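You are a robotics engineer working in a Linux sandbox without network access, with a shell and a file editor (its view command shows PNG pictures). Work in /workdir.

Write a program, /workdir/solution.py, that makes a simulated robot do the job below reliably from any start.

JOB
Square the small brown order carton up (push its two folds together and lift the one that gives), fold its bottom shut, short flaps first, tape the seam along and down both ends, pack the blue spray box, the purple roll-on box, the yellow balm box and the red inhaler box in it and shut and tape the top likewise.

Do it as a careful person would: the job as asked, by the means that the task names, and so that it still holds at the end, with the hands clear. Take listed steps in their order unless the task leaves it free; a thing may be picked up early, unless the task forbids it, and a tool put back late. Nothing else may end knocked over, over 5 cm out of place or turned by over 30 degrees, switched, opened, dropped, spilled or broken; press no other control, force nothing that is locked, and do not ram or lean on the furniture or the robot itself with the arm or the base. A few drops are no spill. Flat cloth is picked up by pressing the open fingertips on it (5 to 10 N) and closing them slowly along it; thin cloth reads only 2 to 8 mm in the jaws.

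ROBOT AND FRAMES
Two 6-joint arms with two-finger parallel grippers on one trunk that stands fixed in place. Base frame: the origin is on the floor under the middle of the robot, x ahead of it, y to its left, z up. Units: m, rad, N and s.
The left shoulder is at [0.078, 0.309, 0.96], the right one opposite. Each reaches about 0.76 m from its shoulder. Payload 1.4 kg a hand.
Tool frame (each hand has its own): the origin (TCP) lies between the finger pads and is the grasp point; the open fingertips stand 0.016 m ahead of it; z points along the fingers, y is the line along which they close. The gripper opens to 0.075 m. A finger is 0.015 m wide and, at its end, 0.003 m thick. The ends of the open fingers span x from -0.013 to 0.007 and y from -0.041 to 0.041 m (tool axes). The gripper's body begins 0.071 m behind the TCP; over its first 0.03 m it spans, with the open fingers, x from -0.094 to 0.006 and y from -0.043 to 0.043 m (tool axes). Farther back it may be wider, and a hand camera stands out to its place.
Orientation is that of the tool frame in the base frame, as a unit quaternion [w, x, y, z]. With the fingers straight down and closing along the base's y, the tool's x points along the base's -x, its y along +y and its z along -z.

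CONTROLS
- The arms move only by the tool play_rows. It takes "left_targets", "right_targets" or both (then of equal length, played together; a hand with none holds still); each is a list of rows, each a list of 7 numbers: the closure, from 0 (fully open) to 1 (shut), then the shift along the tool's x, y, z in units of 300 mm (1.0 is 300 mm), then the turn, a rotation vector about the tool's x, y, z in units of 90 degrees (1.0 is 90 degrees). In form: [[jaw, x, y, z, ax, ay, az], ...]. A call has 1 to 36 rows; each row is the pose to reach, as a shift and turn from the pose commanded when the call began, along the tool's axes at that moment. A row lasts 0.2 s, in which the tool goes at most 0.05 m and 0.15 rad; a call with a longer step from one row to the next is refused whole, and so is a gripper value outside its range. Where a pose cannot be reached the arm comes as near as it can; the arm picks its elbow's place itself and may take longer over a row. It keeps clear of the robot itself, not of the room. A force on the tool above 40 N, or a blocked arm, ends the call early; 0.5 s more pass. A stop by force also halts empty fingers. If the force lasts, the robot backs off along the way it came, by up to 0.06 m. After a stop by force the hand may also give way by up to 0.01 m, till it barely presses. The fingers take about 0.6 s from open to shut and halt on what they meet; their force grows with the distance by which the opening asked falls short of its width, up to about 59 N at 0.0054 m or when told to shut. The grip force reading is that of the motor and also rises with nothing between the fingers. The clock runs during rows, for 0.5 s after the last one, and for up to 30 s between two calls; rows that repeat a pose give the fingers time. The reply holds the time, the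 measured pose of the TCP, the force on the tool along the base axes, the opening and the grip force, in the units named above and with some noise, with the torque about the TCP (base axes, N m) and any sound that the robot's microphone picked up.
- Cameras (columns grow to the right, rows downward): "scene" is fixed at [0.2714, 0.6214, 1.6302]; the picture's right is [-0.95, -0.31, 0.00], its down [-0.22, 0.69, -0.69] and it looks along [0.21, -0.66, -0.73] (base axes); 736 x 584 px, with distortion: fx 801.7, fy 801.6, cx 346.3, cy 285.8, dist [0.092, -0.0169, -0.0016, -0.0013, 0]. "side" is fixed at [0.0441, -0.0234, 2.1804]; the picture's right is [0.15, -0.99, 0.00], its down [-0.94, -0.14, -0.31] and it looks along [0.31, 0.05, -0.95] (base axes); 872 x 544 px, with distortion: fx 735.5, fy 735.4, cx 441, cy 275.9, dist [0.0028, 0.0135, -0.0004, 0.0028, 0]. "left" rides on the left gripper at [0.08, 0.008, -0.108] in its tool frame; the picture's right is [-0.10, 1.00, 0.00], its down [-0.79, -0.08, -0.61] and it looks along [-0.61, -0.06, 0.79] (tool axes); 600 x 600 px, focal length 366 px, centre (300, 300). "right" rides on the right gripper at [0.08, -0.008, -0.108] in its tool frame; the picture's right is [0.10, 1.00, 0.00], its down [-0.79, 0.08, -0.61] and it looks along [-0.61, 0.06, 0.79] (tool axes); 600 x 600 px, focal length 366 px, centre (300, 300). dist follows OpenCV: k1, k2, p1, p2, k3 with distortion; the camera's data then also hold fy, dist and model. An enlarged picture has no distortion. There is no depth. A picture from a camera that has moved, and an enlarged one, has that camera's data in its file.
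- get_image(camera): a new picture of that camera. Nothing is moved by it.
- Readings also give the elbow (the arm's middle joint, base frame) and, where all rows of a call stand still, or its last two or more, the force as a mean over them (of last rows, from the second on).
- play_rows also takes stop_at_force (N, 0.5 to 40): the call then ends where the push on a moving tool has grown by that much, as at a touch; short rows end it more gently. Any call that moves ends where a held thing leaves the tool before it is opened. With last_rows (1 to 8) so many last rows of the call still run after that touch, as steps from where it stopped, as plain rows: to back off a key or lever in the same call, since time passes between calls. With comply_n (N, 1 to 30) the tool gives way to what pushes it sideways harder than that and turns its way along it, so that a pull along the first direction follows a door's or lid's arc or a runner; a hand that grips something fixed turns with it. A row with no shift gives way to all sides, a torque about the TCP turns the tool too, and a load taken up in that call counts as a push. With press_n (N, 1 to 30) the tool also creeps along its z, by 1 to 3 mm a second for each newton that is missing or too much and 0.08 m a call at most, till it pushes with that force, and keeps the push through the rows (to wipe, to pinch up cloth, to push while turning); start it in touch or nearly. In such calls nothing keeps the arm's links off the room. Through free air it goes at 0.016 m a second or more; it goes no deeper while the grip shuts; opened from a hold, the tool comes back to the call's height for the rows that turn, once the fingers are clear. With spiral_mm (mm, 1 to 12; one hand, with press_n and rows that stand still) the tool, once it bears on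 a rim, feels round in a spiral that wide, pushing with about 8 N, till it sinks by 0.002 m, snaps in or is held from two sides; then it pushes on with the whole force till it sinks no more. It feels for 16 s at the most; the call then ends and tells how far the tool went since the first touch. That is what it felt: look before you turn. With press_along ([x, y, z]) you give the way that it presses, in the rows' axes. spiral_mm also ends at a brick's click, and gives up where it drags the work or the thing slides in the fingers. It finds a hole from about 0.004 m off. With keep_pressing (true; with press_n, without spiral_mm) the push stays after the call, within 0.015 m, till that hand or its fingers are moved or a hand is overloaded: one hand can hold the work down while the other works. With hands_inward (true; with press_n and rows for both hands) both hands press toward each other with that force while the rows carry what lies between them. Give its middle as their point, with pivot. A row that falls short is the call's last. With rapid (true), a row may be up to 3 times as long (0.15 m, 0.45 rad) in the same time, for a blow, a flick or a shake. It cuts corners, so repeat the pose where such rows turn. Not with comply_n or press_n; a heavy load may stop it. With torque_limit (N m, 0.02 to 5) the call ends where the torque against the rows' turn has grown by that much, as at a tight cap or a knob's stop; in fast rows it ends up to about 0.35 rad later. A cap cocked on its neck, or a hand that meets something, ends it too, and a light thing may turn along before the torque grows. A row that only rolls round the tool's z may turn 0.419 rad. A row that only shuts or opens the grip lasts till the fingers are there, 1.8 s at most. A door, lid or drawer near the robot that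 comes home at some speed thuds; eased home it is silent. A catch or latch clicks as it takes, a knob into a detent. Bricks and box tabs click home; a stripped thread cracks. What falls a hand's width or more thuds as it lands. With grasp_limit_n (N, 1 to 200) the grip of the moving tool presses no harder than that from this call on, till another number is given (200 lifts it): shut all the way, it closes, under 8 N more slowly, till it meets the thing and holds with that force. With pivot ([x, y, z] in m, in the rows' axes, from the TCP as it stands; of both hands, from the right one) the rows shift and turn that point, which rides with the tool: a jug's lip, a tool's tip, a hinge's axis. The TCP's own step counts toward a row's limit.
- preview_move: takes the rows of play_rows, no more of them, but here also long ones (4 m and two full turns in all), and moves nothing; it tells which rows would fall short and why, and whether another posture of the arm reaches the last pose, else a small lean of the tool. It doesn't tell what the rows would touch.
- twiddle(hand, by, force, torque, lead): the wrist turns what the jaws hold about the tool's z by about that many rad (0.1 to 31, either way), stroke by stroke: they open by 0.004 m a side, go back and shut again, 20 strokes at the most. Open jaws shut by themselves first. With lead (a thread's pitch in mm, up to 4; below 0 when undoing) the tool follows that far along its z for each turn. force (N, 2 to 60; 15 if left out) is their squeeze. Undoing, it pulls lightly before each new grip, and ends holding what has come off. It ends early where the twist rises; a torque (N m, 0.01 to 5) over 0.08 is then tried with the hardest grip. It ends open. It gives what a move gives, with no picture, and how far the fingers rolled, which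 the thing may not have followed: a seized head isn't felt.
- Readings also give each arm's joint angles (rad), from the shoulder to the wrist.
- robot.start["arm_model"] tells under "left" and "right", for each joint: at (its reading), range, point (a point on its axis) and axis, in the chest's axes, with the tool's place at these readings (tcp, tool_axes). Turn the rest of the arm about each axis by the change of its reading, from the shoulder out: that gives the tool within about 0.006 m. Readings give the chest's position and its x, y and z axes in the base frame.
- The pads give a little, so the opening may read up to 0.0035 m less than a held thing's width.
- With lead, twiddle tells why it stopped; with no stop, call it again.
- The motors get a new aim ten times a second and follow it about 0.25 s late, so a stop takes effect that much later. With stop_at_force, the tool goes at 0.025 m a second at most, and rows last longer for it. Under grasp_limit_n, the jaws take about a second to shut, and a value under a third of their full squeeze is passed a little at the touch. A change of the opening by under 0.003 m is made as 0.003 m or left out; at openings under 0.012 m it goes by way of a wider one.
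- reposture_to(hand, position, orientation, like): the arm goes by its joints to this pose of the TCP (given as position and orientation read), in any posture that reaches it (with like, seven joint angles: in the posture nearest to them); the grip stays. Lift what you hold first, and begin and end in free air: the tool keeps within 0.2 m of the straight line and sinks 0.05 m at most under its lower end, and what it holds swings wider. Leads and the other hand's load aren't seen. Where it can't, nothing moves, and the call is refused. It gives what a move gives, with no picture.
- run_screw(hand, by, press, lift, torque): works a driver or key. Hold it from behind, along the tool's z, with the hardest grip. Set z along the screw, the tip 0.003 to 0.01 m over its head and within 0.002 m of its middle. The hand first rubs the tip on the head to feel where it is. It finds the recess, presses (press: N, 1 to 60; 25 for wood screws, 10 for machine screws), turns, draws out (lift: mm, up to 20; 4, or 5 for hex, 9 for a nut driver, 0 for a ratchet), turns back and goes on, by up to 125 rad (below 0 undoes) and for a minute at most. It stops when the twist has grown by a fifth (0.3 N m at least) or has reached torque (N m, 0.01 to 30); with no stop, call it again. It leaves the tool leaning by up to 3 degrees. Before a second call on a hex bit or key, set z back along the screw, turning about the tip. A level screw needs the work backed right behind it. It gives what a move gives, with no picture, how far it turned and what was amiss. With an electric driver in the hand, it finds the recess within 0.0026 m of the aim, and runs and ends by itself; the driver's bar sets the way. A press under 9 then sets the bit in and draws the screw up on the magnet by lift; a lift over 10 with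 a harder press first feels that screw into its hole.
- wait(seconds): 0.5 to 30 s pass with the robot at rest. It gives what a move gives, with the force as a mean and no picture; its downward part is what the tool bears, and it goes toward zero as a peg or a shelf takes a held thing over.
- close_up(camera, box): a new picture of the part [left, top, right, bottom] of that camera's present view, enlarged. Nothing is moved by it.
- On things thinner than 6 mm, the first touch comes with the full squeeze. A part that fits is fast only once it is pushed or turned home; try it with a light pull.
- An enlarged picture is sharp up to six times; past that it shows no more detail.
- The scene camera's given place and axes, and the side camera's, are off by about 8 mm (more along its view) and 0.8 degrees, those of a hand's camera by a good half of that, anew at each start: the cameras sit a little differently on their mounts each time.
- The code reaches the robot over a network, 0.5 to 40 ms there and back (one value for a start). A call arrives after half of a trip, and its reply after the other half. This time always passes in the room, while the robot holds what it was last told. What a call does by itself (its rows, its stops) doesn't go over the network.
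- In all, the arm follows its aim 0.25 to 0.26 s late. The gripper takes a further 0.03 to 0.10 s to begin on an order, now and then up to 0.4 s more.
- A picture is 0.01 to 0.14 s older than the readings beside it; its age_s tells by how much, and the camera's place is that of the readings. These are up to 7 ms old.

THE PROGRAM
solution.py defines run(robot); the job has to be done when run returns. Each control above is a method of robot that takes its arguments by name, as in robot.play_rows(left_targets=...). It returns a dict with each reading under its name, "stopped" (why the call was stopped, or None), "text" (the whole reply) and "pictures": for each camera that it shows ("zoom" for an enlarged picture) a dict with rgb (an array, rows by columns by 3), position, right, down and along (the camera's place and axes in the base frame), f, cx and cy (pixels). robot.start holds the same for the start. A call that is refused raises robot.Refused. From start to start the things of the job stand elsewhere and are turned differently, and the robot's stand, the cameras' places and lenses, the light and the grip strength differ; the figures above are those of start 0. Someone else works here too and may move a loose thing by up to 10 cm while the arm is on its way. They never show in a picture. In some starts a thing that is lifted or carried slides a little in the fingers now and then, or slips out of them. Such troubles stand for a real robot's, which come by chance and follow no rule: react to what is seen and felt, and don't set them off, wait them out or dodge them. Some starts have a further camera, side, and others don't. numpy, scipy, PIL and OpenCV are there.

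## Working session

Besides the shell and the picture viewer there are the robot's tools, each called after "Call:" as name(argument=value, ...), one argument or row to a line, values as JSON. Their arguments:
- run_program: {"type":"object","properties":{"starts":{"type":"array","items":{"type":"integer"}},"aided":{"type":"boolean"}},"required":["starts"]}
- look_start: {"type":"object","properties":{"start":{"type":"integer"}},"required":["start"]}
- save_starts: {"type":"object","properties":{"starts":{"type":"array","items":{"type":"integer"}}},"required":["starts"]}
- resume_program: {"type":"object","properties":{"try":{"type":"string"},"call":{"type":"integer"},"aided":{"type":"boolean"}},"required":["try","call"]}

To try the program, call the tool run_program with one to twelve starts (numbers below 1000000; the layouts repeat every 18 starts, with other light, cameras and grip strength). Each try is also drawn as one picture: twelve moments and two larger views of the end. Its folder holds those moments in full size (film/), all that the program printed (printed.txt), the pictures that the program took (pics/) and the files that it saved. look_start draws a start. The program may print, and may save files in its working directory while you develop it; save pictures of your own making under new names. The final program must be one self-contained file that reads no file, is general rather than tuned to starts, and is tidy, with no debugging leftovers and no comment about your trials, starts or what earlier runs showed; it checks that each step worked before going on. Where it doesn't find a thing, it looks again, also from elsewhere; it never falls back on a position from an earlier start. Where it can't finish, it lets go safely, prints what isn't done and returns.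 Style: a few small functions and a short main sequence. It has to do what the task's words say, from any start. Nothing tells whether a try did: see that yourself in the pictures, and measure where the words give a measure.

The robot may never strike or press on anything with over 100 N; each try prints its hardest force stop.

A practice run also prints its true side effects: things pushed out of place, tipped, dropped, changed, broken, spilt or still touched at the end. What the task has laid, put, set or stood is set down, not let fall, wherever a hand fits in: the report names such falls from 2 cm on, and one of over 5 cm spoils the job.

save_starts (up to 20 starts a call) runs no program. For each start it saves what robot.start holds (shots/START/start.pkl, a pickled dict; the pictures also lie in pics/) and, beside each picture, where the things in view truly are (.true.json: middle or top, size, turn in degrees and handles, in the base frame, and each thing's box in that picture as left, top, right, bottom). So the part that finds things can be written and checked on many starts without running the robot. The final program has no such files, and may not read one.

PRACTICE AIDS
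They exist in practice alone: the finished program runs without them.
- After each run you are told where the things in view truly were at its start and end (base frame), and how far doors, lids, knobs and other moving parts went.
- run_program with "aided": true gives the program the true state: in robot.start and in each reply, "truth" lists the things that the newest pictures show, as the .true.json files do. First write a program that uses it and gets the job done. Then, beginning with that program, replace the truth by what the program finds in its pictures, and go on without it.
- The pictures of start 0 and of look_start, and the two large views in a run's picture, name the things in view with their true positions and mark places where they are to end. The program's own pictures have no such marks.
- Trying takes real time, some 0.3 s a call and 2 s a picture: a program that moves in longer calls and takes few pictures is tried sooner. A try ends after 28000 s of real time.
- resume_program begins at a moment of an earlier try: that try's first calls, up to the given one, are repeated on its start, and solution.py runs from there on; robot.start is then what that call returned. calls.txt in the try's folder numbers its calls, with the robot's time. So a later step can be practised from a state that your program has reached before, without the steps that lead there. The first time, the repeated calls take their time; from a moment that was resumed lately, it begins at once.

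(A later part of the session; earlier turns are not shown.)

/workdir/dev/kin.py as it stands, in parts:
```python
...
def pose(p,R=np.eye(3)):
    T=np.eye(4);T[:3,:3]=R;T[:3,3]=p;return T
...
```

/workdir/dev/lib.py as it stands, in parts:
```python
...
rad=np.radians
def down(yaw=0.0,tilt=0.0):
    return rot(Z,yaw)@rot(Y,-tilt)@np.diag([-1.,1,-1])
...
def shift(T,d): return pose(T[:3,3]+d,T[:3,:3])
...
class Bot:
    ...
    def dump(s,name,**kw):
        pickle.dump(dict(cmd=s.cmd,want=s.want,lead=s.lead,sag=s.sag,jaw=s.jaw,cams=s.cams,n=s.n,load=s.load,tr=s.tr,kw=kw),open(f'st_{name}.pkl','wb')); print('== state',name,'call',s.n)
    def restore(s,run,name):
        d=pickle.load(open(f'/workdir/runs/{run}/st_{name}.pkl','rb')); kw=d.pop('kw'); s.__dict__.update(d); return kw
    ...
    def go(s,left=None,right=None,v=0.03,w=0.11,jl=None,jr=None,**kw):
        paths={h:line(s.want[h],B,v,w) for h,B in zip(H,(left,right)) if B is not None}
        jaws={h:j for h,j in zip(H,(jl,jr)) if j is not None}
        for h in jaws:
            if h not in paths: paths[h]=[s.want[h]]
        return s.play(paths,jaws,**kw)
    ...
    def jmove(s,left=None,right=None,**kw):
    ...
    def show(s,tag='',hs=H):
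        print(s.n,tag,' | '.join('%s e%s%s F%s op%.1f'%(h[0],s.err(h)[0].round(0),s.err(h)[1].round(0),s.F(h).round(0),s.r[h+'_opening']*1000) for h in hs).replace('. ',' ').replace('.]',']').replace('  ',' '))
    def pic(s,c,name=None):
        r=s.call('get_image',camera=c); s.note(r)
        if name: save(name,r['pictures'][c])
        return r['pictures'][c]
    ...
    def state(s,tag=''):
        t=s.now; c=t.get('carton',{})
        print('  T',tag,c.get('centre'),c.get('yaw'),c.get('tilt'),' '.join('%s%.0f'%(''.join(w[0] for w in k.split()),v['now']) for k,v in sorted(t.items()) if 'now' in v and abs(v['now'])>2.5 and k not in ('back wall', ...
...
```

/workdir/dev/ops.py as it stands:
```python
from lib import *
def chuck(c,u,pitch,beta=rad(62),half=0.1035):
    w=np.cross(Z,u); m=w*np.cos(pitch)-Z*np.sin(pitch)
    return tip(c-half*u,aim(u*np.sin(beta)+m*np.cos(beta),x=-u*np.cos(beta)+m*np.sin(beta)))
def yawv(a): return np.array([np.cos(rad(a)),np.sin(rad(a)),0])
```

```bash
cd /workdir; cat > dev/t_lay.py <<'E'
import json,glob,numpy as np
for n in range(18):
    T={}
    for f in glob.glob(f'/workdir/shots/{n}/pics/*.true.json'):
        for t in json.load(open(f))['things']: T[t['name']]=t
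    c=T['small brown order carton']; bw=T.get('small brown order carton back wall')
    u=np.array([np.cos(np.radians(c['yaw'])),np.sin(np.radians(c['yaw']))]); m=np.array(c['centre'][:2])+0.075*u
    lf=T.get('carton leaflet',{}).get('centre')
    s=' '.join('%s(%.2f,%.2f,%d,%s)'%(k[0],*T[k]['centre'][:2],T[k]['yaw'],'S' if T[k]['tilt']==0 else 'F') for k in ('blue spray box','purple roll-on box','yellow balm box','red inhaler box') if k in T)
    print(n,'flat mid',m.round(2),c['yaw'],'leaf',lf and lf[:2],s, [f.split('_')[-1][:-10] for f in glob.glob(f'/workdir/shots/{n}/pics/*.true.json') if 'side' in f])
E
python3 dev/t_lay.py; cat runs/026_start3/solution.py; cat runs/013_start3/solution.py 2>/dev/null | head -40
```

```text
0 flat mid [ 0.5  -0.28] -100.0 leaf None b(0.51,0.22,3,S) p(0.57,0.15,-5,S) y(0.50,0.08,6,S) r(0.50,-0.01,0,F) ['side']
import sys; sys.path.insert(0,'/workdir/dev')
from lib import *
def run(robot):
    b=Bot(robot); b.restore('019_start3','y')
    c=np.array([0.406,-0.142,0.7435]); u=rot(Z,rad(-109))@X; w=np.cross(Z,u); a=rad(-109)
    R=aim(w*np.sin(rad(35))-Z*np.cos(rad(35)),x=-u); p=c-0.119*w-0.06*u
    b.go(left=shift(b.want['left'],0.1*Z-0.06*u)); b.jmove(left=tip(p-0.05*w+0.09*Z-0.03*u,R)); b.go(left=[tip(p-0.02*w+0.03*Z,R),tip(p+0.008*Z,R)],v=0.01); b.go(left=tip(p-0.016*Z,R),v=0.004); b.show('pin'); b.pic('side','a'); b.state()
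    def P(th,r=0.11): return c+0.1*u+r*(np.cos(rad(th))*u+np.sin(rad(th))*Z)
    def V(th,t,out=0.005):
        return tip(P(th,0.122)+0.02*w+out*(np.sin(rad(th))*u-np.cos(rad(th))*Z),rot(w,rad(t))@down(a+np.pi/2,rad(10)))
    b.go(right=V(75,30,0.04))
    for th,t in ((75,30),(100,30),(120,30),(130,30),(140,30)):
        b.go(right=V(th,t),v=0.005); b.show(th); b.pic('side'); b.state()
    b.dump('x')
    b.call('wait',seconds=20)
    b.pic('side','b'); b.state()
    b.go(right=[V(th,30) for th in (130,120,110,100,90,80,70)],v=0.01); b.go(right=V(70,30,0.05)); b.pic('side'); b.state()
    b.call('wait',seconds=10); b.pic('side'); b.state()
    b.dump('y')
import sys; sys.path.insert(0,'/workdir/dev')
from lib import *
def run(robot):
    b=Bot(robot); k=b.restore('010_start3','touched'); L0,R0,A,u,w=[k[n] for n in 'L0 R0 A u w'.split()]
    b.restore('012_start3','x')
    b.go(left=shift(L0,0.005*u),right=shift(b.want['right'],0.02*u-0.01*Z),v=0.005); b.pic('side'); b.state()
    for i in range(4):
        b.go(right=shift(b.want['right'],0.02*u),v=0.005); b.show(i); b.pic('side'); b.state()
    b.call('wait',seconds=10); b.pic('side'); b.state()
    b.dump('x')Traceback (most recent call last):
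  File "/workdir/dev/t_lay.py", line 6, in <module>
    c=T['small brown order carton']; bw=T.get('small brown order carton back wall')
      ~^^^^^^^^^^^^^^^^^^^^^^^^^^^^
KeyError: 'small brown order carton'
```

```bash
cd /workdir; sed -i "s/    c=T\['small brown order carton'\]; bw/    if 'small brown order carton' not in T: print(n,'no carton',[k for k in T][:8]); continue\n    c=T['small brown order carton']; bw/" dev/t_lay.py; python3 dev/t_lay.py
```

```text
0 flat mid [ 0.5  -0.28] -100.0 leaf None b(0.51,0.22,3,S) p(0.57,0.15,-5,S) y(0.50,0.08,6,S) r(0.50,-0.01,0,F) ['side']
1 no carton ['blue spray box', 'small brown order carton inside', 'purple roll-on box', 'yellow balm box', 'red inhaler box', 'small brown order carton left bottom flap', 'small brown order carton front bottom flap', 'small brown order carton back bottom flap']
2 flat mid [ 0.45 -0.25] -71.0 leaf [0.644, 0.065] b(0.39,0.20,170,F) p(0.46,-0.00,-177,F) y(0.47,0.09,-176,F) r(0.30,0.03,37,F) ['side']
3 flat mid [ 0.37 -0.22] -108.0 leaf [0.638, 0.12] b(0.28,0.30,43,F) p(0.45,0.28,-118,F) y(0.40,0.14,2,F) r(0.39,0.06,4,S) ['side']
4 flat mid [ 0.51 -0.19] -90.0 leaf None b(0.47,0.27,0,S) p(0.48,0.20,0,S) y(0.54,0.13,0,F) r(0.48,0.06,0,S) ['side']
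5 flat mid [ 0.41 -0.19] -90.0 leaf None b(0.40,0.32,-85,F) p(0.38,0.20,0,S) y(0.44,0.10,107,F) r(0.29,0.04,3,F) ['side']
6 flat mid [ 0.45 -0.22] -99.0 leaf None b(0.51,0.30,71,F) p(0.60,0.14,95,F) y(0.41,0.12,3,S) r(0.54,0.03,-164,S) ['side']
7 flat mid [ 0.37 -0.28] -117.0 leaf None b(0.34,0.27,-126,F) p(0.43,0.16,-11,F) y(0.49,0.01,-78,F) r(0.41,0.05,-91,S) ['side']
8 flat mid [ 0.26 -0.29] -118.0 leaf [0.678, -0.233] b(0.63,0.12,-161,F) p(0.49,0.07,119,F) y(0.44,-0.09,140,F) r(0.58,-0.12,53,F) ['side']
9 flat mid [ 0.43 -0.37] -81.0 leaf None b(0.29,0.15,174,F) p(0.42,0.08,27,F) y(0.38,-0.02,0,S) r(0.44,-0.10,162,F) ['side']
10 flat mid [ 0.51 -0.19] -90.0 leaf None b(0.45,0.32,-58,F) p(0.48,0.20,0,S) y(0.47,0.13,0,S) r(0.59,0.11,-105,F) ['side']
11 flat mid [ 0.38 -0.32] -85.0 leaf None b(0.40,0.14,-76,F) p(0.53,0.06,71,F) y(0.32,-0.02,-87,F) r(0.42,-0.03,83,F) ['side']
12 flat mid [ 0.46 -0.29] -90.0 leaf None b(0.42,0.18,173,F) p(0.43,0.10,0,S) y(0.39,-0.02,7,F) r(0.44,-0.09,180,S) ['side']
13 flat mid [ 0.46 -0.35] -102.0 leaf None b(0.47,0.12,-7,S) p(0.54,0.04,177,F) y(0.47,-0.02,0,S) r(0.51,-0.10,-5,F) ['side']
14 flat mid [ 0.47 -0.23] -78.0 leaf None b(0.51,0.28,-6,F) p(0.47,0.19,0,S) y(0.44,0.11,1,S) r(0.38,0.02,11,F) ['side']
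15 flat mid [ 0.51 -0.22] -83.0 leaf None b(0.50,0.27,4,S) p(0.47,0.20,-11,S) y(0.47,0.13,0,S) r(0.44,0.06,171,F) ['side']
16 flat mid [ 0.44 -0.26] -59.0 leaf None b(0.40,0.23,178,F) p(0.45,0.13,2,S) y(0.38,0.07,5,S) r(0.39,-0.01,-2,S) ['side']
17 flat mid [ 0.46 -0.24] -90.0 leaf None b(0.42,0.23,174,F) p(0.53,0.06,-93,F) y(0.42,0.08,0,S) r(0.40,-0.00,-1,F) ['side']
```

```bash
cd /workdir; cat > solution.py <<'E'
import sys; sys.path.insert(0,'/workdir/dev')
from ops import *
def run(robot):
    b=Bot(robot); b.restore('026_start3','y')
    c=np.array([0.414,-0.142,0.7435]); u=yawv(-104); w=np.cross(Z,u)
    b.go(right=shift(b.want['right'],0.1*u+0.05*Z))
    T=shift(b.want['left'],0.008*Z); b.go(left=T); b.show('pin')
    P=[]
    for a in (-10,-20,-30,-40):
        G=pose(c,rot(Z,rad(a)))@pose(-c); b.go(left=shift(G@T,[-0.0005*-a*0,0,0]),v=0.005); b.show(a); b.pic('side'); b.state()
    b.pic('side','a'); b.dump('y')
E
```

```text
(no output)
```

Call:
resume_program(
  try="026_start3",
  call=130,
  aided=true,
)

```text
start 3: the program ran to its end; ended at 543 s after 11 calls; force stops 0; side effects: order carton front bottom is still touched; order carton left bottom is still touched; picture: runs/029_start3/film.png
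truly, at the start (base frame, m): small brown order carton middle [0.395, -0.147, 0.742], turned -108.0 degrees; blue spray box middle [0.285, 0.301, 0.757], turned 43.0 degrees; small brown order carton inside top [0.35, -0.133, 0.818], turned -108.0 degrees; purple roll-on box middle [0.448, 0.285, 0.757], turned -118.0 degrees; yellow balm box middle [0.401, 0.141, 0.757], turned 2.0 degrees; red inhaler box middle [0.385, 0.06, 0.781], turned 4.0 degrees; small brown order carton left bottom flap middle [0.319, -0.097, 0.748], turned to 0.0 degrees (shut 90.0, open 0.0); small brown order carton front bottom flap middle [0.308, -0.12, 0.742], turned to 0.0 degrees (shut 90.0, open 0.0); small brown order carton left wall middle [0.403, -0.124, 0.748], turned to 2.0 degrees (shut 90.0, open 0.0); small brown order carton back bottom flap middle [0.262, -0.262, 0.751], turned to 0.0 degrees (shut 90.0, open 0.0); small brown order carton right bottom flap middle [0.258, -0.287, 0.744], turned to -0.0 degrees (shut 90.0, open 0.0); small brown order carton back wall middle [0.349, -0.29, 0.751], turned to 178.0 degrees (shut 90.0, open 0.0); small brown order carton left top flap middle [0.486, -0.15, 0.748], turned to 0.0 degrees (shut 90.0, open 0.0); small brown order carton front top flap middle [0.482, -0.175, 0.742], turned to 0.0 degrees (shut 90.0, open 0.0); small brown order carton right wall middle [0.342, -0.314, 0.744], turned to 2.0 degrees (shut 90.0, open 0.0); carton leaflet middle [0.638, 0.12, 0.873], turned -90.0 degrees
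truly, at the end (base frame, m): small brown order carton middle [0.432, -0.127, 0.742], turned -124.0 degrees; blue spray box middle [0.285, 0.301, 0.757], turned 43.0 degrees; purple roll-on box middle [0.448, 0.285, 0.757], turned -118.0 degrees; yellow balm box middle [0.401, 0.141, 0.757], turned 2.0 degrees; red inhaler box middle [0.442, 0.303, 0.816], turned 50.0 degrees; small brown order carton left bottom flap middle [0.416, 0.007, 0.819], turned to -1.6 degrees (shut 90.0, open 0.0); small brown order carton front bottom flap middle [0.356, -0.076, 0.742], turned to -0.0 degrees (shut 90.0, open 0.0); small brown order carton left wall middle [0.488, -0.043, 0.819], turned to 89.6 degrees (shut 90.0, open 0.0); small brown order carton back bottom flap middle [0.356, -0.077, 0.895], turned to 0.2 degrees (shut 90.0, open 0.0); small brown order carton back wall middle [0.432, -0.128, 0.895], turned to 90.4 degrees (shut 90.0, open 0.0); small brown order carton right bottom flap middle [0.303, -0.164, 0.818], turned to -0.0 degrees (shut 90.0, open 0.0); small brown order carton left top flap middle [0.561, -0.092, 0.819], turned to 1.4 degrees (shut 90.0, open 0.0); red tape gun middle [0.449, -0.521, 0.769], turned 10.0 degrees; small brown order carton front top flap middle [0.508, -0.178, 0.742], turned to 0.1 degrees (shut 90.0, open 0.0); small brown order carton right top flap middle [0.448, -0.261, 0.818], turned to 0.0 degrees (shut 90.0, open 0.0); small brown order carton right wall middle [0.375, -0.212, 0.819], turned to 89.6 degrees (shut 90.0, open 0.0)
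truly, parts that move: small brown order carton left bottom flap turns from 90 (shut) to 0 (open) degrees: 0 at the start, -2.1 to 1.1 on the way, -1.6 at the end; small brown order carton front bottom flap turns from 90 (shut) to 0 (open) degrees: 0 at the start, 0 to 1.5 on the way, -0 at the end; small brown order carton left wall turns from 90 (shut) to 0 (open) degrees: 2 at the start, 2 to 92.3 on the way, 89.6 at the end; small brown order carton back bottom flap turns from 90 (shut) to 0 (open) degrees: 0 at the start, 0 to 0.2 on the way, 0.2 at the end; small brown order carton right bottom flap turns from 90 (shut) to 0 (open) degrees: -0 at the start, -0 to -0 on the way, -0 at the end; small brown order carton back wall turns from 90 (shut) to 0 (open) degrees: 178 at the start, 87.7 to 178 on the way, 90.4 at the end; small brown order carton left top flap turns from 90 (shut) to 0 (open) degrees: 0 at the start, 0 to 2.5 on the way, 1.4 at the end; small brown order carton front top flap turns from 90 (shut) to 0 (open) degrees: 0 at the start, 0 to 0.2 on the way, 0.1 at the end
132 pin l e[ 9 -7 7][-1 -2 0] F[ 1 -3 -4] op0.0 | r e[ 1 0 -1][-0 -0 0] F[-2 4 -1] op0.0
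133 -10 l e[ -1 -10  7][-1 -1 -0] F[-1 -5 -2] op0.0 | r e[ 1 0 -1][-0 -0 -0] F[-2 4 -1] op0.0
  T  [0.412, -0.14, 0.742] -104.0 0 lw90 rw90
135 -20 l e[-2 -8 6][-1 -0 -0] F[-1 -5 -2] op0.0 | r e[ 1 -0 -1][-0 -0 -0] F[-2 4 -0] op0.0
  T  [0.411, -0.135, 0.743] -108.0 2 lw90 rw90
137 -30 l e[ 2 -4 5][-1 -1 0] F[ 0 -5 -3] op0.0 | r e[ 1 -0 -1][-0 -0 -0] F[-3 4 -0] op0.0
  T  [0.421, -0.131, 0.742] -116.0 0 lw90
139 -40 l e[ 4 -3 5][-0 -1 1] F[-5 3 3] op0.0 | r e[ 1 -0 -1][-0 -0 -0] F[-4 5 -0] op0.0
  T  [0.432, -0.127, 0.742] -124.0 0 lw90 rw90
== state y call 141
```

```bash
cd /workdir; cat > solution.py <<'E'
import sys; sys.path.insert(0,'/workdir/dev')
from ops import *
def run(robot):
    b=Bot(robot); b.restore('029_start3','y')
    c=np.array([0.432,-0.127,0.895]); u=yawv(-124); w=np.cross(Z,u)
    def P(depth,pitch,dz=0):
        return pose(c+(-0.129+depth)*w+0.04*u+dz*Z,aim(w*np.cos(rad(pitch))-Z*np.sin(rad(pitch)),x=u))
    T=b.want['left']; b.go(left=[shift(T,0.03*Z),shift(T,0.05*Z-0.03*w),shift(T,0.1*Z-0.04*w)],v=0.015)
    b.jmove(left=P(-0.05,25,0.02),jaws={'left':0.0}); b.show('pre'); b.pic('side','a'); b.pic('left','l')
    b.go(left=[P(0.0,20),P(0.04,15),P(0.075,3)],v=0.008); b.show('in'); b.pic('side','b'); b.state()
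    b.go(jl=1.0); b.show('shut'); b.pic('side'); b.state()
    G=inv(b.want['left'])@pose(c-0.077*Z,np.column_stack([u,w,Z]))
    A=b.want['left']
    b.go(left=shift(A,0.03*Z),v=0.008); b.show('lift'); b.pic('side','c'); b.state()
    b.dump('x',G=G)
    def C(p,yaw,th): return pose(p,rot(Z,rad(yaw))@rot(X,rad(-th)))@inv(G)
    for p,yaw,th in (((0.40,-0.10,0.88),-124,25),((0.36,-0.07,0.90),-130,50),((0.34,-0.05,0.90),-160,75),((0.37,-0.06,0.89),-210,90),((0.40,-0.06,0.89),-270,90)):
        T=C(p,yaw,th); print(ik('left',T)); b.go(left=T,v=0.015); b.show(th); b.pic('side'); b.state()
    b.go(left=C((0.40,-0.06,0.866),-270,90),v=0.005); b.show('down'); b.pic('side','d'); b.state()
    b.go(jl=0.6); b.pic('side'); b.state(); print(b.now)
    b.dump('y')
E
cat > dev/t2.py <<'E'
from ops import *
c=np.array([0.432,-0.127,0.895]); u=yawv(-124); w=np.cross(Z,u)
def P(depth,pitch,dz=0):
    return pose(c+(-0.129+depth)*w+0.04*u+dz*Z,aim(w*np.cos(rad(pitch))-Z*np.sin(rad(pitch)),x=u))
for a in ((-0.05,25,0.02),(0,20),(0.04,15),(0.075,3)): print(ik('left',P(*a)))
G=inv(P(0.075,3))@pose(c-0.077*Z,np.column_stack([u,w,Z]))
def C(p,yaw,th): return pose(p,rot(Z,rad(yaw))@rot(X,rad(-th)))@inv(G)
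for p,yaw,th in (((0.40,-0.10,0.88),-124,25),((0.36,-0.07,0.90),-130,50),((0.34,-0.05,0.90),-160,75),((0.37,-0.06,0.89),-210,90),((0.40,-0.06,0.89),-270,90)): print(C(p,yaw,th)[:3,3],ik('left',C(p,yaw,th)))
E
cd dev; python3 t2.py
```

```text
(array([ 1.1716,  0.0892,  2.6482, -0.6585,  2.089 ,  1.8399]), np.float64(0.21957093553209317))
(array([ 1.09  ,  0.3744,  2.5429, -0.9541,  2.035 ,  1.7541]), np.float64(0.305430910630238))
(array([ 1.0385,  0.5277,  2.4212, -1.0896,  1.9997,  1.6936]), np.float64(0.36585444671335776))
(array([ 1.0028,  0.7782,  2.2918, -1.4422,  1.9796,  1.5935]), np.float64(0.09372901422088487))
[ 0.364  -0.124   0.9726] (array([ 0.9752,  0.2575,  2.0849, -0.2513,  1.906 ,  1.7571]), np.float64(0.3023684818333301))
[ 0.3529 -0.1162  0.9909] (array([0.9156, 0.334 , 1.5807, 0.5925, 1.701 , 1.7455]), np.float64(0.31401282238436945))
[ 0.3231 -0.1204  0.9721] (array([0.9055, 0.8462, 0.674 , 1.422 , 1.5061, 1.261 ]), np.float64(0.11386006061477061))
[ 0.2969 -0.1067  0.944 ] (array([1.0155, 1.1459, 0.2402, 1.7803, 1.6169, 0.4925]), np.float64(-0.27262434639895305))
[ 0.323 -0.02   0.944] (array([ 0.961 ,  0.7025,  1.0189,  1.3901,  1.6137, -0.6105]), np.float64(0.14575881822050607))
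```

```bash
cd /workdir; sed -i 's/((0.34,-0.05,0.90),-160,75),((0.37,-0.06,0.89),-210,90)/((0.33,-0.02,0.92),-160,72),((0.36,-0.01,0.92),-210,85)/' solution.py dev/t2.py; cd dev; python3 t2.py | tail -4
```

```text
[ 0.3529 -0.1162  0.9909] (array([0.9156, 0.334 , 1.5807, 0.5925, 1.701 , 1.7455]), np.float64(0.31401282238436945))
[ 0.3118 -0.0868  0.9952] (array([0.872 , 0.5911, 1.0271, 1.2768, 1.482 , 1.2321]), np.float64(0.2590580316711575))
[ 0.2894 -0.0524  0.9805] (array([0.9389, 0.8639, 0.5854, 1.6781, 1.5389, 0.4155]), np.float64(-0.14225772193235398))
[ 0.323 -0.02   0.944] (array([ 0.961 ,  0.7025,  1.0189,  1.3901,  1.6137, -0.6105]), np.float64(0.14575881822050607))
```

Call:
resume_program(
  try="029_start3",
  call=141,
  aided=true,
)

```text
start 3: the program crashed; ended at 549 s after 2 calls; force stops 0; side effects: none; picture: runs/030_start3/film.png
truly, at the start (base frame, m): small brown order carton middle [0.395, -0.147, 0.742], turned -108.0 degrees; blue spray box middle [0.285, 0.301, 0.757], turned 43.0 degrees; small brown order carton inside top [0.35, -0.133, 0.818], turned -108.0 degrees; purple roll-on box middle [0.448, 0.285, 0.757], turned -118.0 degrees; yellow balm box middle [0.401, 0.141, 0.757], turned 2.0 degrees; red inhaler box middle [0.385, 0.06, 0.781], turned 4.0 degrees; small brown order carton left bottom flap middle [0.319, -0.097, 0.748], turned to 0.0 degrees (shut 90.0, open 0.0); small brown order carton front bottom flap middle [0.308, -0.12, 0.742], turned to 0.0 degrees (shut 90.0, open 0.0); small brown order carton left wall middle [0.403, -0.124, 0.748], turned to 2.0 degrees (shut 90.0, open 0.0); small brown order carton back bottom flap middle [0.262, -0.262, 0.751], turned to 0.0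 degrees (shut 90.0, open 0.0); small brown order carton right bottom flap middle [0.258, -0.287, 0.744], turned to -0.0 degrees (shut 90.0, open 0.0); small brown order carton back wall middle [0.349, -0.29, 0.751], turned to 178.0 degrees (shut 90.0, open 0.0); small brown order carton left top flap middle [0.486, -0.15, 0.748], turned to 0.0 degrees (shut 90.0, open 0.0); small brown order carton front top flap middle [0.482, -0.175, 0.742], turned to 0.0 degrees (shut 90.0, open 0.0); small brown order carton right wall middle [0.342, -0.314, 0.744], turned to 2.0 degrees (shut 90.0, open 0.0); carton leaflet middle [0.638, 0.12, 0.873], turned -90.0 degrees
truly, at the end (base frame, m): small brown order carton middle [0.437, -0.129, 0.742], turned -126.0 degrees; blue spray box middle [0.285, 0.301, 0.757], turned 43.0 degrees; purple roll-on box middle [0.448, 0.285, 0.757], turned -118.0 degrees; yellow balm box middle [0.401, 0.141, 0.757], turned 2.0 degrees; red inhaler box middle [0.442, 0.303, 0.816], turned 50.0 degrees; small brown order carton back bottom flap middle [0.36, -0.081, 0.895], turned to 0.1 degrees (shut 90.0, open 0.0); small brown order carton left bottom flap middle [0.424, 0.003, 0.819], turned to -1.5 degrees (shut 90.0, open 0.0); small brown order carton front bottom flap middle [0.363, -0.076, 0.742], turned to 0.0 degrees (shut 90.0, open 0.0); small brown order carton right bottom flap middle [0.305, -0.164, 0.818], turned to -0.0 degrees (shut 90.0, open 0.0); small brown order carton back wall middle [0.434, -0.134, 0.895], turned to 92.3 degrees (shut 90.0, open 0.0); red tape gun middle [0.449, -0.521, 0.769], turned 10.0 degrees; small brown order carton right top flap middle [0.448, -0.266, 0.818], turned to 0.0 degrees (shut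 90.0, open 0.0); small brown order carton left wall middle [0.495, -0.049, 0.819], turned to 87.7 degrees (shut 90.0, open 0.0); small brown order carton right wall middle [0.376, -0.215, 0.819], turned to 87.7 degrees (shut 90.0, open 0.0); small brown order carton back top flap middle [0.508, -0.187, 0.896], turned to -1.2 degrees (shut 90.0, open 0.0); small brown order carton left top flap middle [0.565, -0.101, 0.819], turned to 1.4 degrees (shut 90.0, open 0.0)
truly, parts that move: small brown order carton left bottom flap turns from 90 (shut) to 0 (open) degrees: 0 at the start, -2.1 to 1.1 on the way, -1.5 at the end; small brown order carton front bottom flap turns from 90 (shut) to 0 (open) degrees: 0 at the start, 0 to 1.5 on the way, 0 at the end; small brown order carton left wall turns from 90 (shut) to 0 (open) degrees: 2 at the start, 2 to 92.3 on the way, 87.7 at the end; small brown order carton back bottom flap turns from 90 (shut) to 0 (open) degrees: 0 at the start, 0 to 0.2 on the way, 0.1 at the end; small brown order carton right bottom flap turns from 90 (shut) to 0 (open) degrees: -0 at the start, -0 to -0 on the way, -0 at the end; small brown order carton back wall turns from 90 (shut) to 0 (open) degrees: 178 at the start, 87.7 to 178 on the way, 92.3 at the end; small brown order carton left top flap turns from 90 (shut) to 0 (open) degrees: 0 at the start, 0 to 2.5 on the way, 1.4 at the end; small brown order carton front top flap turns from 90 (shut) to 0 (open) degrees: 0 at the start, 0 to 0.2 on the way, 0.1 at the end
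   NOTE 143 ["left hand out of reach, approached as far as the arm can: row 17 (row 17: the arm would meet the robot's body; short by 0.009 m and 0.157 rad)"]
Traceback (most recent call last):
  File "solution.py", line 9, in run
    b.jmove(left=P(-0.05,25,0.02),jaws={'left':0.0}); b.show('pre'); b.pic('side','a'); b.pic('left','l')
    ~~~~~~~^^^^^^^^^^^^^^^^^^^^^^^^^^^^^^^^^^^^^^^^^
  File "/workdir/dev/lib.py", line 94, in jmove
    return s.play(paths,**kw)
           ~~~~~~^^^^^^^^^^^^
  File "/workdir/dev/lib.py", line 71, in play
    return s.send(cmds,jaws,**kw)
           ~~~~~~^^^^^^^^^^^^^^^^
  File "/workdir/dev/lib.py", line 52, in send
    if 'out of reach' in r['text'] and getattr(s,'strict',True): raise RuntimeError('fell short')
                                                                 ^^^^^^^^^^^^^^^^^^^^^^^^^^^^^^^^
RuntimeError: fell short
```

```bash
cd /workdir; cat > solution.py <<'E'
import sys; sys.path.insert(0,'/workdir/dev')
from ops import *
def rows(C,Ts): return [[0.0]+[float(v) for v in list((inv(C)@T)[:3,3]/0.3)+list(rv((inv(C)@T)[:3,:3])/(np.pi/2))] for T in Ts]
def run(robot):
    b=Bot(robot)
    c=np.array([0.432,-0.127,0.895]); u=yawv(-124); w=np.cross(Z,u)
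    def P(depth,pitch,dz=0):
        return pose(c+(-0.129+depth)*w+0.04*u+dz*Z,aim(w*np.cos(rad(pitch))-Z*np.sin(rad(pitch)),x=u))
    import time
    t=time.time()
    Ts=[P(d,25,0.02) for d in (0.05,0.02,0,-0.02,-0.04,-0.06,-0.08,-0.04,0,0.05)]
    r=robot.preview_move(left_targets=rows(b.cmd['left'],Ts)); print(r,time.time()-t)
    Ts=[pose([x,0.1,0.93],down()) for x in (0.3,0.25,0.2,0.18,0.16,0.14,0.12,0.1,0.2,0.3)]
    r=robot.preview_move(left_targets=rows(b.cmd['left'],Ts)); print(r,time.time()-t)
    Ts=[pose([0.33,y,0.93],down()) for y in (0.1,0.05,0,-0.03,-0.06,-0.09,-0.12,-0.15,-0.1,0)]
    r=robot.preview_move(left_targets=rows(b.cmd['left'],Ts)); print(r,time.time()-t)
E
```

```text
(no output)
```

Call:
run_program(
  starts=[3],
  aided=true,
)

```text
start 3: the program ran to its end; ended at 0 s after 3 calls; force stops 0; side effects: none; picture: runs/031_start3/film.png
truly, at the start (base frame, m): small brown order carton middle [0.395, -0.147, 0.742], turned -108.0 degrees; blue spray box middle [0.285, 0.301, 0.757], turned 43.0 degrees; small brown order carton inside top [0.35, -0.133, 0.818], turned -108.0 degrees; purple roll-on box middle [0.448, 0.285, 0.757], turned -118.0 degrees; yellow balm box middle [0.401, 0.141, 0.757], turned 2.0 degrees; red inhaler box middle [0.385, 0.06, 0.781], turned 4.0 degrees; small brown order carton left bottom flap middle [0.319, -0.097, 0.748], turned to 0.0 degrees (shut 90.0, open 0.0); small brown order carton front bottom flap middle [0.308, -0.12, 0.742], turned to 0.0 degrees (shut 90.0, open 0.0); small brown order carton left wall middle [0.403, -0.124, 0.748], turned to 2.0 degrees (shut 90.0, open 0.0); small brown order carton back bottom flap middle [0.262, -0.262, 0.751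], turned to 0.0 degrees (shut 90.0, open 0.0); small brown order carton right bottom flap middle [0.258, -0.287, 0.744], turned to -0.0 degrees (shut 90.0, open 0.0); small brown order carton back wall middle [0.349, -0.29, 0.751], turned to 178.0 degrees (shut 90.0, open 0.0); small brown order carton left top flap middle [0.486, -0.15, 0.748], turned to 0.0 degrees (shut 90.0, open 0.0); small brown order carton front top flap middle [0.482, -0.175, 0.742], turned to 0.0 degrees (shut 90.0, open 0.0); small brown order carton right wall middle [0.342, -0.314, 0.744], turned to 2.0 degrees (shut 90.0, open 0.0); carton leaflet middle [0.638, 0.12, 0.873], turned -90.0 degrees
truly, at the end (base frame, m): small brown order carton middle [0.395, -0.147, 0.742], turned -108.0 degrees; blue spray box middle [0.285, 0.301, 0.757], turned 43.0 degrees; small brown order carton inside top [0.35, -0.133, 0.818], turned -108.0 degrees; purple roll-on box middle [0.448, 0.285, 0.757], turned -118.0 degrees; yellow balm box middle [0.401, 0.141, 0.757], turned 2.0 degrees; red inhaler box middle [0.385, 0.06, 0.781], turned 4.0 degrees; small brown order carton left bottom flap middle [0.319, -0.097, 0.748], turned to 0.0 degrees (shut 90.0, open 0.0); small brown order carton front bottom flap middle [0.308, -0.12, 0.742], turned to 0.0 degrees (shut 90.0, open 0.0); small brown order carton left wall middle [0.403, -0.124, 0.748], turned to 2.0 degrees (shut 90.0, open 0.0); small brown order carton back bottom flap middle [0.262, -0.262, 0.751], turned to 0.0 degrees (shut 90.0, open 0.0); small brown order carton right bottom flap middle [0.258, -0.287, 0.744], turned to -0.0 degrees (shut 90.0, open 0.0); small brown order carton back wall middle [0.349, -0.29, 0.751],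 turned to 178.0 degrees (shut 90.0, open 0.0); small brown order carton left top flap middle [0.486, -0.15, 0.748], turned to 0.0 degrees (shut 90.0, open 0.0); small brown order carton front top flap middle [0.482, -0.175, 0.742], turned to 0.0 degrees (shut 90.0, open 0.0); small brown order carton right wall middle [0.342, -0.314, 0.744], turned to 2.0 degrees (shut 90.0, open 0.0); carton leaflet middle [0.638, 0.12, 0.873], turned -90.0 degrees
truly, parts that move: small brown order carton left bottom flap turns from 90 (shut) to 0 (open) degrees: 0 at the start, 0 to 0 on the way, 0 at the end; small brown order carton front bottom flap turns from 90 (shut) to 0 (open) degrees: 0 at the start, 0 to 0 on the way, 0 at the end; small brown order carton left wall turns from 90 (shut) to 0 (open) degrees: 2 at the start, 2 to 2 on the way, 2 at the end; small brown order carton back bottom flap turns from 90 (shut) to 0 (open) degrees: 0 at the start, 0 to 0 on the way, 0 at the end; small brown order carton right bottom flap turns from 90 (shut) to 0 (open) degrees: -0 at the start, -0 to -0 on the way, -0 at the end; small brown order carton back wall turns from 90 (shut) to 0 (open) degrees: 178 at the start, 178 to 178 on the way, 178 at the end; small brown order carton left top flap turns from 90 (shut) to 0 (open) degrees: 0 at the start, 0 to 0 on the way, 0 at the end; small brown order carton front top flap turns from 90 (shut) to 0 (open) degrees: 0 at the start, 0 to 0 on the way, 0 at the end
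w balm box', 'centre': [0.401, 0.141, 0.757], 'size': [0.128, 0.035, 0.082], 'yaw': 2.0, 'tilt': 90, 'foot_top_z': [0.74, 0.775]}, {'name': 'red inhaler box', 'centre': [0.385, 0.06, 0.781], 'size': [0.128, 0.035, 0.082], 'yaw': 4.0, 'tilt': 0, 'foot_top_z': [0.74, 0.822]}, {'name': 'small brown order carton left bottom flap', 'centre': [0.319, -0.097, 0.748], 'handles': [[0.284, -0.111, 0.749]], 'moves': 'turns', 'axis': [-0.3, -0.95, 0.03], 'pivot': [0.356, -0.109, 0.748], 'now': 0.0, 'shut_open': [90.0, 0.0]}, {'name': 'small brown order carton front bottom flap', 'centre': [0.308, -0.12, 0.742], 'handles': [[0.29, -0.08, 0.742]], 'moves': 'turns', 'axis': [0.3, 0.95, 0.0], 'pivot': [0.344, -0.131, 0.742], 'now': 0.0, 'shut_open': [90.0, 0.0]}, {'name': 'small brown order carton left wall', 'centre': [0.403, -0.124, 0.748], 'moves': 'turns', 'axis': [-0.95, 0.3, 0.0], 'pivot': [0.38, -0.195, 0.749], 'now': 2.0, 'shut_open': [90.0, 0.0]}, {'name': 'small brown order carton back bottom flap', 'centre': [0.262, -0.262, 0.751], 'handles': [[0.224, -0.284, 0.751]], 'moves': 'turns', 'axis': [-0.3, -0.95, 0.0], 'pivot': [0.299, -0.274, 0.751], 'now': 0.0, 'shut_open': [90.0, 0.0]}, {'name': 'small brown order carton right bottom flap', 'centre': [0.258, -0.287, 0.744], 'handles': [[0.237, -0.256, 0.744]], 'moves': 'turns', 'axis': [0.3, 0.95, -0.03], 'pivot': [0.295, -0.299, 0.744], 'now': -0.0, 'shut_open': [90.0, 0.0]}, {'name': 'small brown order carton back wall', 'centre': [0.349, -0.29, 0.751], 'moves': 'turns', 'axis': [-0.95, 0.3, 0.0], 'pivot': [0.319, -0.385, 0.749], 'now': 178.0, 'shut_open': [90.0, 0.0]}, {'name': 'small brown order carton left top flap', 'centre': [0.486, -0.15, 0.748], 'handles': [[0.514, -0.159, 0.748]], 'moves': 'turns', 'axis': [0.3, 0.95,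 -0.03], 'pivot': [0.45, -0.139, 0.748], 'now': 0.0, 'shut_open': [90.0, 0.0]}, {'name': 'small brown order carton front top flap', 'centre': [0.482, -0.175, 0.742], 'handles': [[0.51, -0.184, 0.742]], 'moves': 'turns', 'axis': [-0.3, -0.95, 0.0], 'pivot': [0.446, -0.164, 0.742], 'now': 0.0, 'shut_open': [90.0, 0.0]}, {'name': 'small brown order carton right wall', 'centre': [0.342, -0.314, 0.744], 'moves': 'turns', 'axis': [-0.95, 0.3, 0.0], 'pivot': [0.365, -0.243, 0.743], 'now': 2.0, 'shut_open': [90.0, 0.0]}, {'name': 'carton leaflet', 'centre': [0.638, 0.12, 0.873], 'size': [0.42, 0.193, 0.265], 'yaw': -90.0, 'tilt': 0, 'foot_top_z': [0.74, 1.005]}], 'pictures': {}} 0.35454249382019043
```

View /workdir/runs/030_start3/film.png

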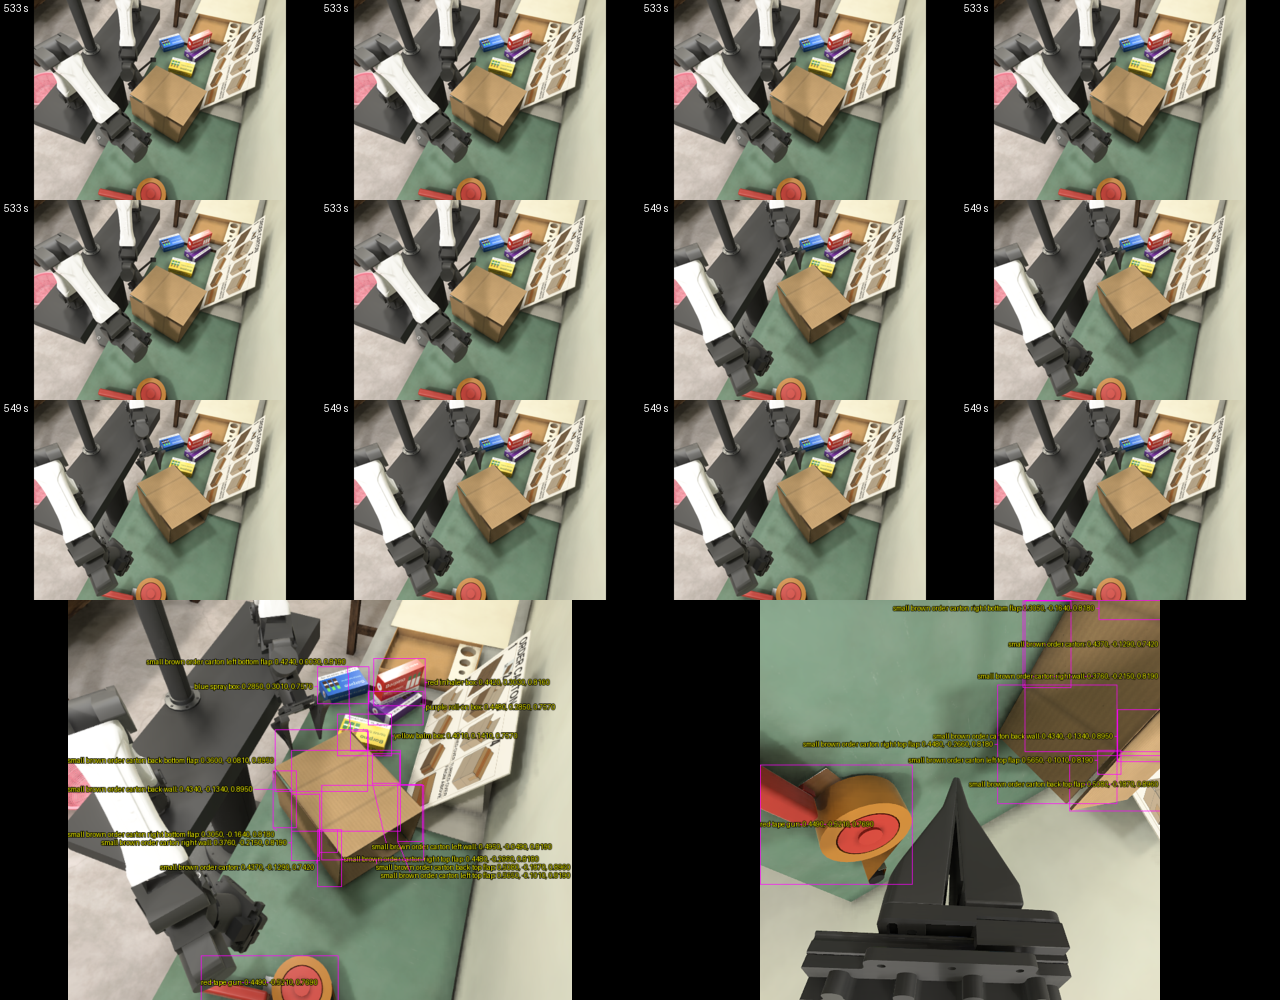

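```bash
cd /workdir; python3 - <<'E'
import re
for l in open('runs/031_start3/printed.txt'):
    i=l.find("'truth'"); print(l[:min(i,1500)])
E
```

```text
{'stopped': None, 'text': 'left hand would fall short: row 1, 2, 3, 10 (row 1: the arm would meet the other arm; short by 0.034 m and 0.192 rad; no clear posture reaches the last pose from here; it does with the tool turned by [-0.332, -0.227, -0.332] rad about the base axes)', 'left hand would fall short': 'row 1, 2, 3, 10 (row 1: the arm would meet the other arm; short by 0.034 m and 0.192 rad; no clear posture reaches the last pose from here; it does with the tool turned by [-0.332, -0.227, -0.332] rad about the base axes)', 
{'stopped': None, 'text': 'every row is in reach', 'every row is in reach': '', 
{'stopped': None, 'text': 'left hand would fall short: row 3, 4, 5, 6, 7, 8, 9, 10 (row 3: the arm would meet the other arm; short by 0.052 m and 0.0 rad; no clear posture reaches the last pose from here; it does with the tool turned by [-0.192, 0.192, 0.0] rad about the base axes)', 'left hand would fall short': 'row 3, 4, 5, 6, 7, 8, 9, 10 (row 3: the arm would meet the other arm; short by 0.052 m and 0.0 rad; no clear posture reaches the last pose from here; it does with the tool turned by [-0.192, 0.192, 0.0] rad about the base axes)', 
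```

```bash
cd /workdir; cat > solution.py <<'E'
import sys,re; sys.path.insert(0,'/workdir/dev')
from ops import *
rng=np.random.default_rng(1)
def rows(C,Ts,j=0.0): return [[j]+[float(v) for v in list((inv(C)@T)[:3,3]/0.3)+list(rv((inv(C)@T)[:3,:3])/(np.pi/2))] for T in Ts]
def sample(h,lo,hi):
    while 1:
        q=rng.uniform(LO+0.08,HI-0.08); q[0]=rng.uniform(-0.6,1.9); q[2]=max(q[2],0.45)
        T=fk(h,q); p=T[:3,3]
        if (p>lo).all() and (p<hi).all() and T[2,2]<0.25 and np.abs(ik(h,T)[0]-q).max()<1e-3: return q
def bad(text,h):
    m=re.search(h+r' hand would fall short: rows? ([\d, ]+)',text)
    return [int(v) for v in m.group(1).replace(',',' ').split()] if m else []
def run(robot):
    b=Bot(robot); b.jmove(right=pose([0.2,-0.6,0.98],down(rad(-60))),left=pose([0.35,0.15,1.0],down(rad(-20),rad(30))))
    D=[]
    for k in range(700):
        a=ik('left',b.cmd['left'])[0]; q=sample('left',[0.05,-0.35,0.75],[0.36,0.45,1.2]); Q=[a+(q-a)*t for t in np.linspace(0,1,25)[1:]]
        try: t=robot.preview_move(left_targets=rows(b.cmd['left'],[fk('left',x) for x in Q],0.0))['text']
        except robot.Refused as e: continue
        D.append((Q,bad(t,'left'),t))
    pickle.dump(D,open('body.pkl','wb'))
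    b.jmove(right=pose([0.35,-0.3,1.0],down(rad(0),rad(30))),left=pose([0.35,0.3,1.0],down(rad(0),rad(30))))
    D=[]
    for k in range(1200):
        a={h:ik(h,b.cmd[h])[0] for h in H}; q={'left':sample('left',[0.28,-0.25,0.76],[0.6,0.1,1.15])}
        p=fk('left',q['left'])[:3,3]; q['right']=sample('right',np.maximum(p-0.12,[0.28,-1,0.76]),p+[0.12,0.05,0.12])
        Q={h:[a[h]+(q[h]-a[h])*t for t in np.linspace(0.3,1,30)] for h in H}; j=float(k%2)
        try: t=robot.preview_move(**{h+'_targets':rows(b.cmd[h],[fk(h,x) for x in Q[h]],j) for h in H})['text']
        except robot.Refused as e: continue
        D.append((Q,sorted(set(bad(t,'left')+bad(t,'right'))),t,j))
    pickle.dump(D,open('arms.pkl','wb')); print(len(D))
E
```

```text
(no output)
```

Call:
run_program(
  starts=[3],
  aided=true,
)

```text
start 3: the program ran to its end; ended at 107 s after 1902 calls; force stops 0; side effects: none; picture: runs/032_start3/film.png
truly, at the start (base frame, m): small brown order carton middle [0.395, -0.147, 0.742], turned -108.0 degrees; blue spray box middle [0.285, 0.301, 0.757], turned 43.0 degrees; small brown order carton inside top [0.35, -0.133, 0.818], turned -108.0 degrees; purple roll-on box middle [0.448, 0.285, 0.757], turned -118.0 degrees; yellow balm box middle [0.401, 0.141, 0.757], turned 2.0 degrees; red inhaler box middle [0.385, 0.06, 0.781], turned 4.0 degrees; small brown order carton left bottom flap middle [0.319, -0.097, 0.748], turned to 0.0 degrees (shut 90.0, open 0.0); small brown order carton front bottom flap middle [0.308, -0.12, 0.742], turned to 0.0 degrees (shut 90.0, open 0.0); small brown order carton left wall middle [0.403, -0.124, 0.748], turned to 2.0 degrees (shut 90.0, open 0.0); small brown order carton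 back bottom flap middle [0.262, -0.262, 0.751], turned to 0.0 degrees (shut 90.0, open 0.0); small brown order carton right bottom flap middle [0.258, -0.287, 0.744], turned to -0.0 degrees (shut 90.0, open 0.0); small brown order carton back wall middle [0.349, -0.29, 0.751], turned to 178.0 degrees (shut 90.0, open 0.0); small brown order carton left top flap middle [0.486, -0.15, 0.748], turned to 0.0 degrees (shut 90.0, open 0.0); small brown order carton front top flap middle [0.482, -0.175, 0.742], turned to 0.0 degrees (shut 90.0, open 0.0); small brown order carton right wall middle [0.342, -0.314, 0.744], turned to 2.0 degrees (shut 90.0, open 0.0); carton leaflet middle [0.638, 0.12, 0.873], turned -90.0 degrees
truly, at the end (base frame, m): small brown order carton middle [0.395, -0.147, 0.742], turned -108.0 degrees; blue spray box middle [0.285, 0.301, 0.757], turned 43.0 degrees; small brown order carton inside top [0.35, -0.133, 0.818], turned -108.0 degrees; purple roll-on box middle [0.448, 0.285, 0.757], turned -118.0 degrees; yellow balm box middle [0.401, 0.141, 0.757], turned 2.0 degrees; red inhaler box middle [0.385, 0.06, 0.781], turned 4.0 degrees; small brown order carton back wall middle [0.349, -0.29, 0.751], turned to 178.0 degrees (shut 90.0, open 0.0); small brown order carton right wall middle [0.342, -0.314, 0.744], turned to 2.0 degrees (shut 90.0, open 0.0); small brown order carton back bottom flap middle [0.262, -0.262, 0.751], turned to 0.0 degrees (shut 90.0, open 0.0); small brown order carton back top flap middle [0.436, -0.318, 0.751], turned to 0.0 degrees (shut 90.0, open 0.0); small brown order carton right bottom flap middle [0.258, -0.287, 0.744], turned to -0.0 degrees (shut 90.0, open 0.0); small brown order carton right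 top flap middle [0.425, -0.341, 0.744], turned to -0.0 degrees (shut 90.0, open 0.0); small brown order carton left wall middle [0.403, -0.124, 0.748], turned to 2.0 degrees (shut 90.0, open 0.0); small brown order carton front bottom flap middle [0.308, -0.12, 0.742], turned to 0.0 degrees (shut 90.0, open 0.0); small brown order carton front top flap middle [0.482, -0.175, 0.742], turned to 0.0 degrees (shut 90.0, open 0.0); small brown order carton left bottom flap middle [0.319, -0.097, 0.748], turned to 0.0 degrees (shut 90.0, open 0.0)
truly, parts that move: small brown order carton left bottom flap turns from 90 (shut) to 0 (open) degrees: 0 at the start, 0 to 0 on the way, 0 at the end; small brown order carton front bottom flap turns from 90 (shut) to 0 (open) degrees: 0 at the start, 0 to 0 on the way, 0 at the end; small brown order carton left wall turns from 90 (shut) to 0 (open) degrees: 2 at the start, 2 to 2 on the way, 2 at the end; small brown order carton back bottom flap turns from 90 (shut) to 0 (open) degrees: 0 at the start, 0 to 0 on the way, 0 at the end; small brown order carton right bottom flap turns from 90 (shut) to 0 (open) degrees: -0 at the start, -0 to -0 on the way, -0 at the end; small brown order carton back wall turns from 90 (shut) to 0 (open) degrees: 178 at the start, 178 to 178 on the way, 178 at the end; small brown order carton left top flap turns from 90 (shut) to 0 (open) degrees: 0 at the start, 0 to 0 on the way, 0 at the end; small brown order carton front top flap turns from 90 (shut) to 0 (open) degrees: 0 at the start, 0 to 0 on the way, 0 at the end
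1200
```

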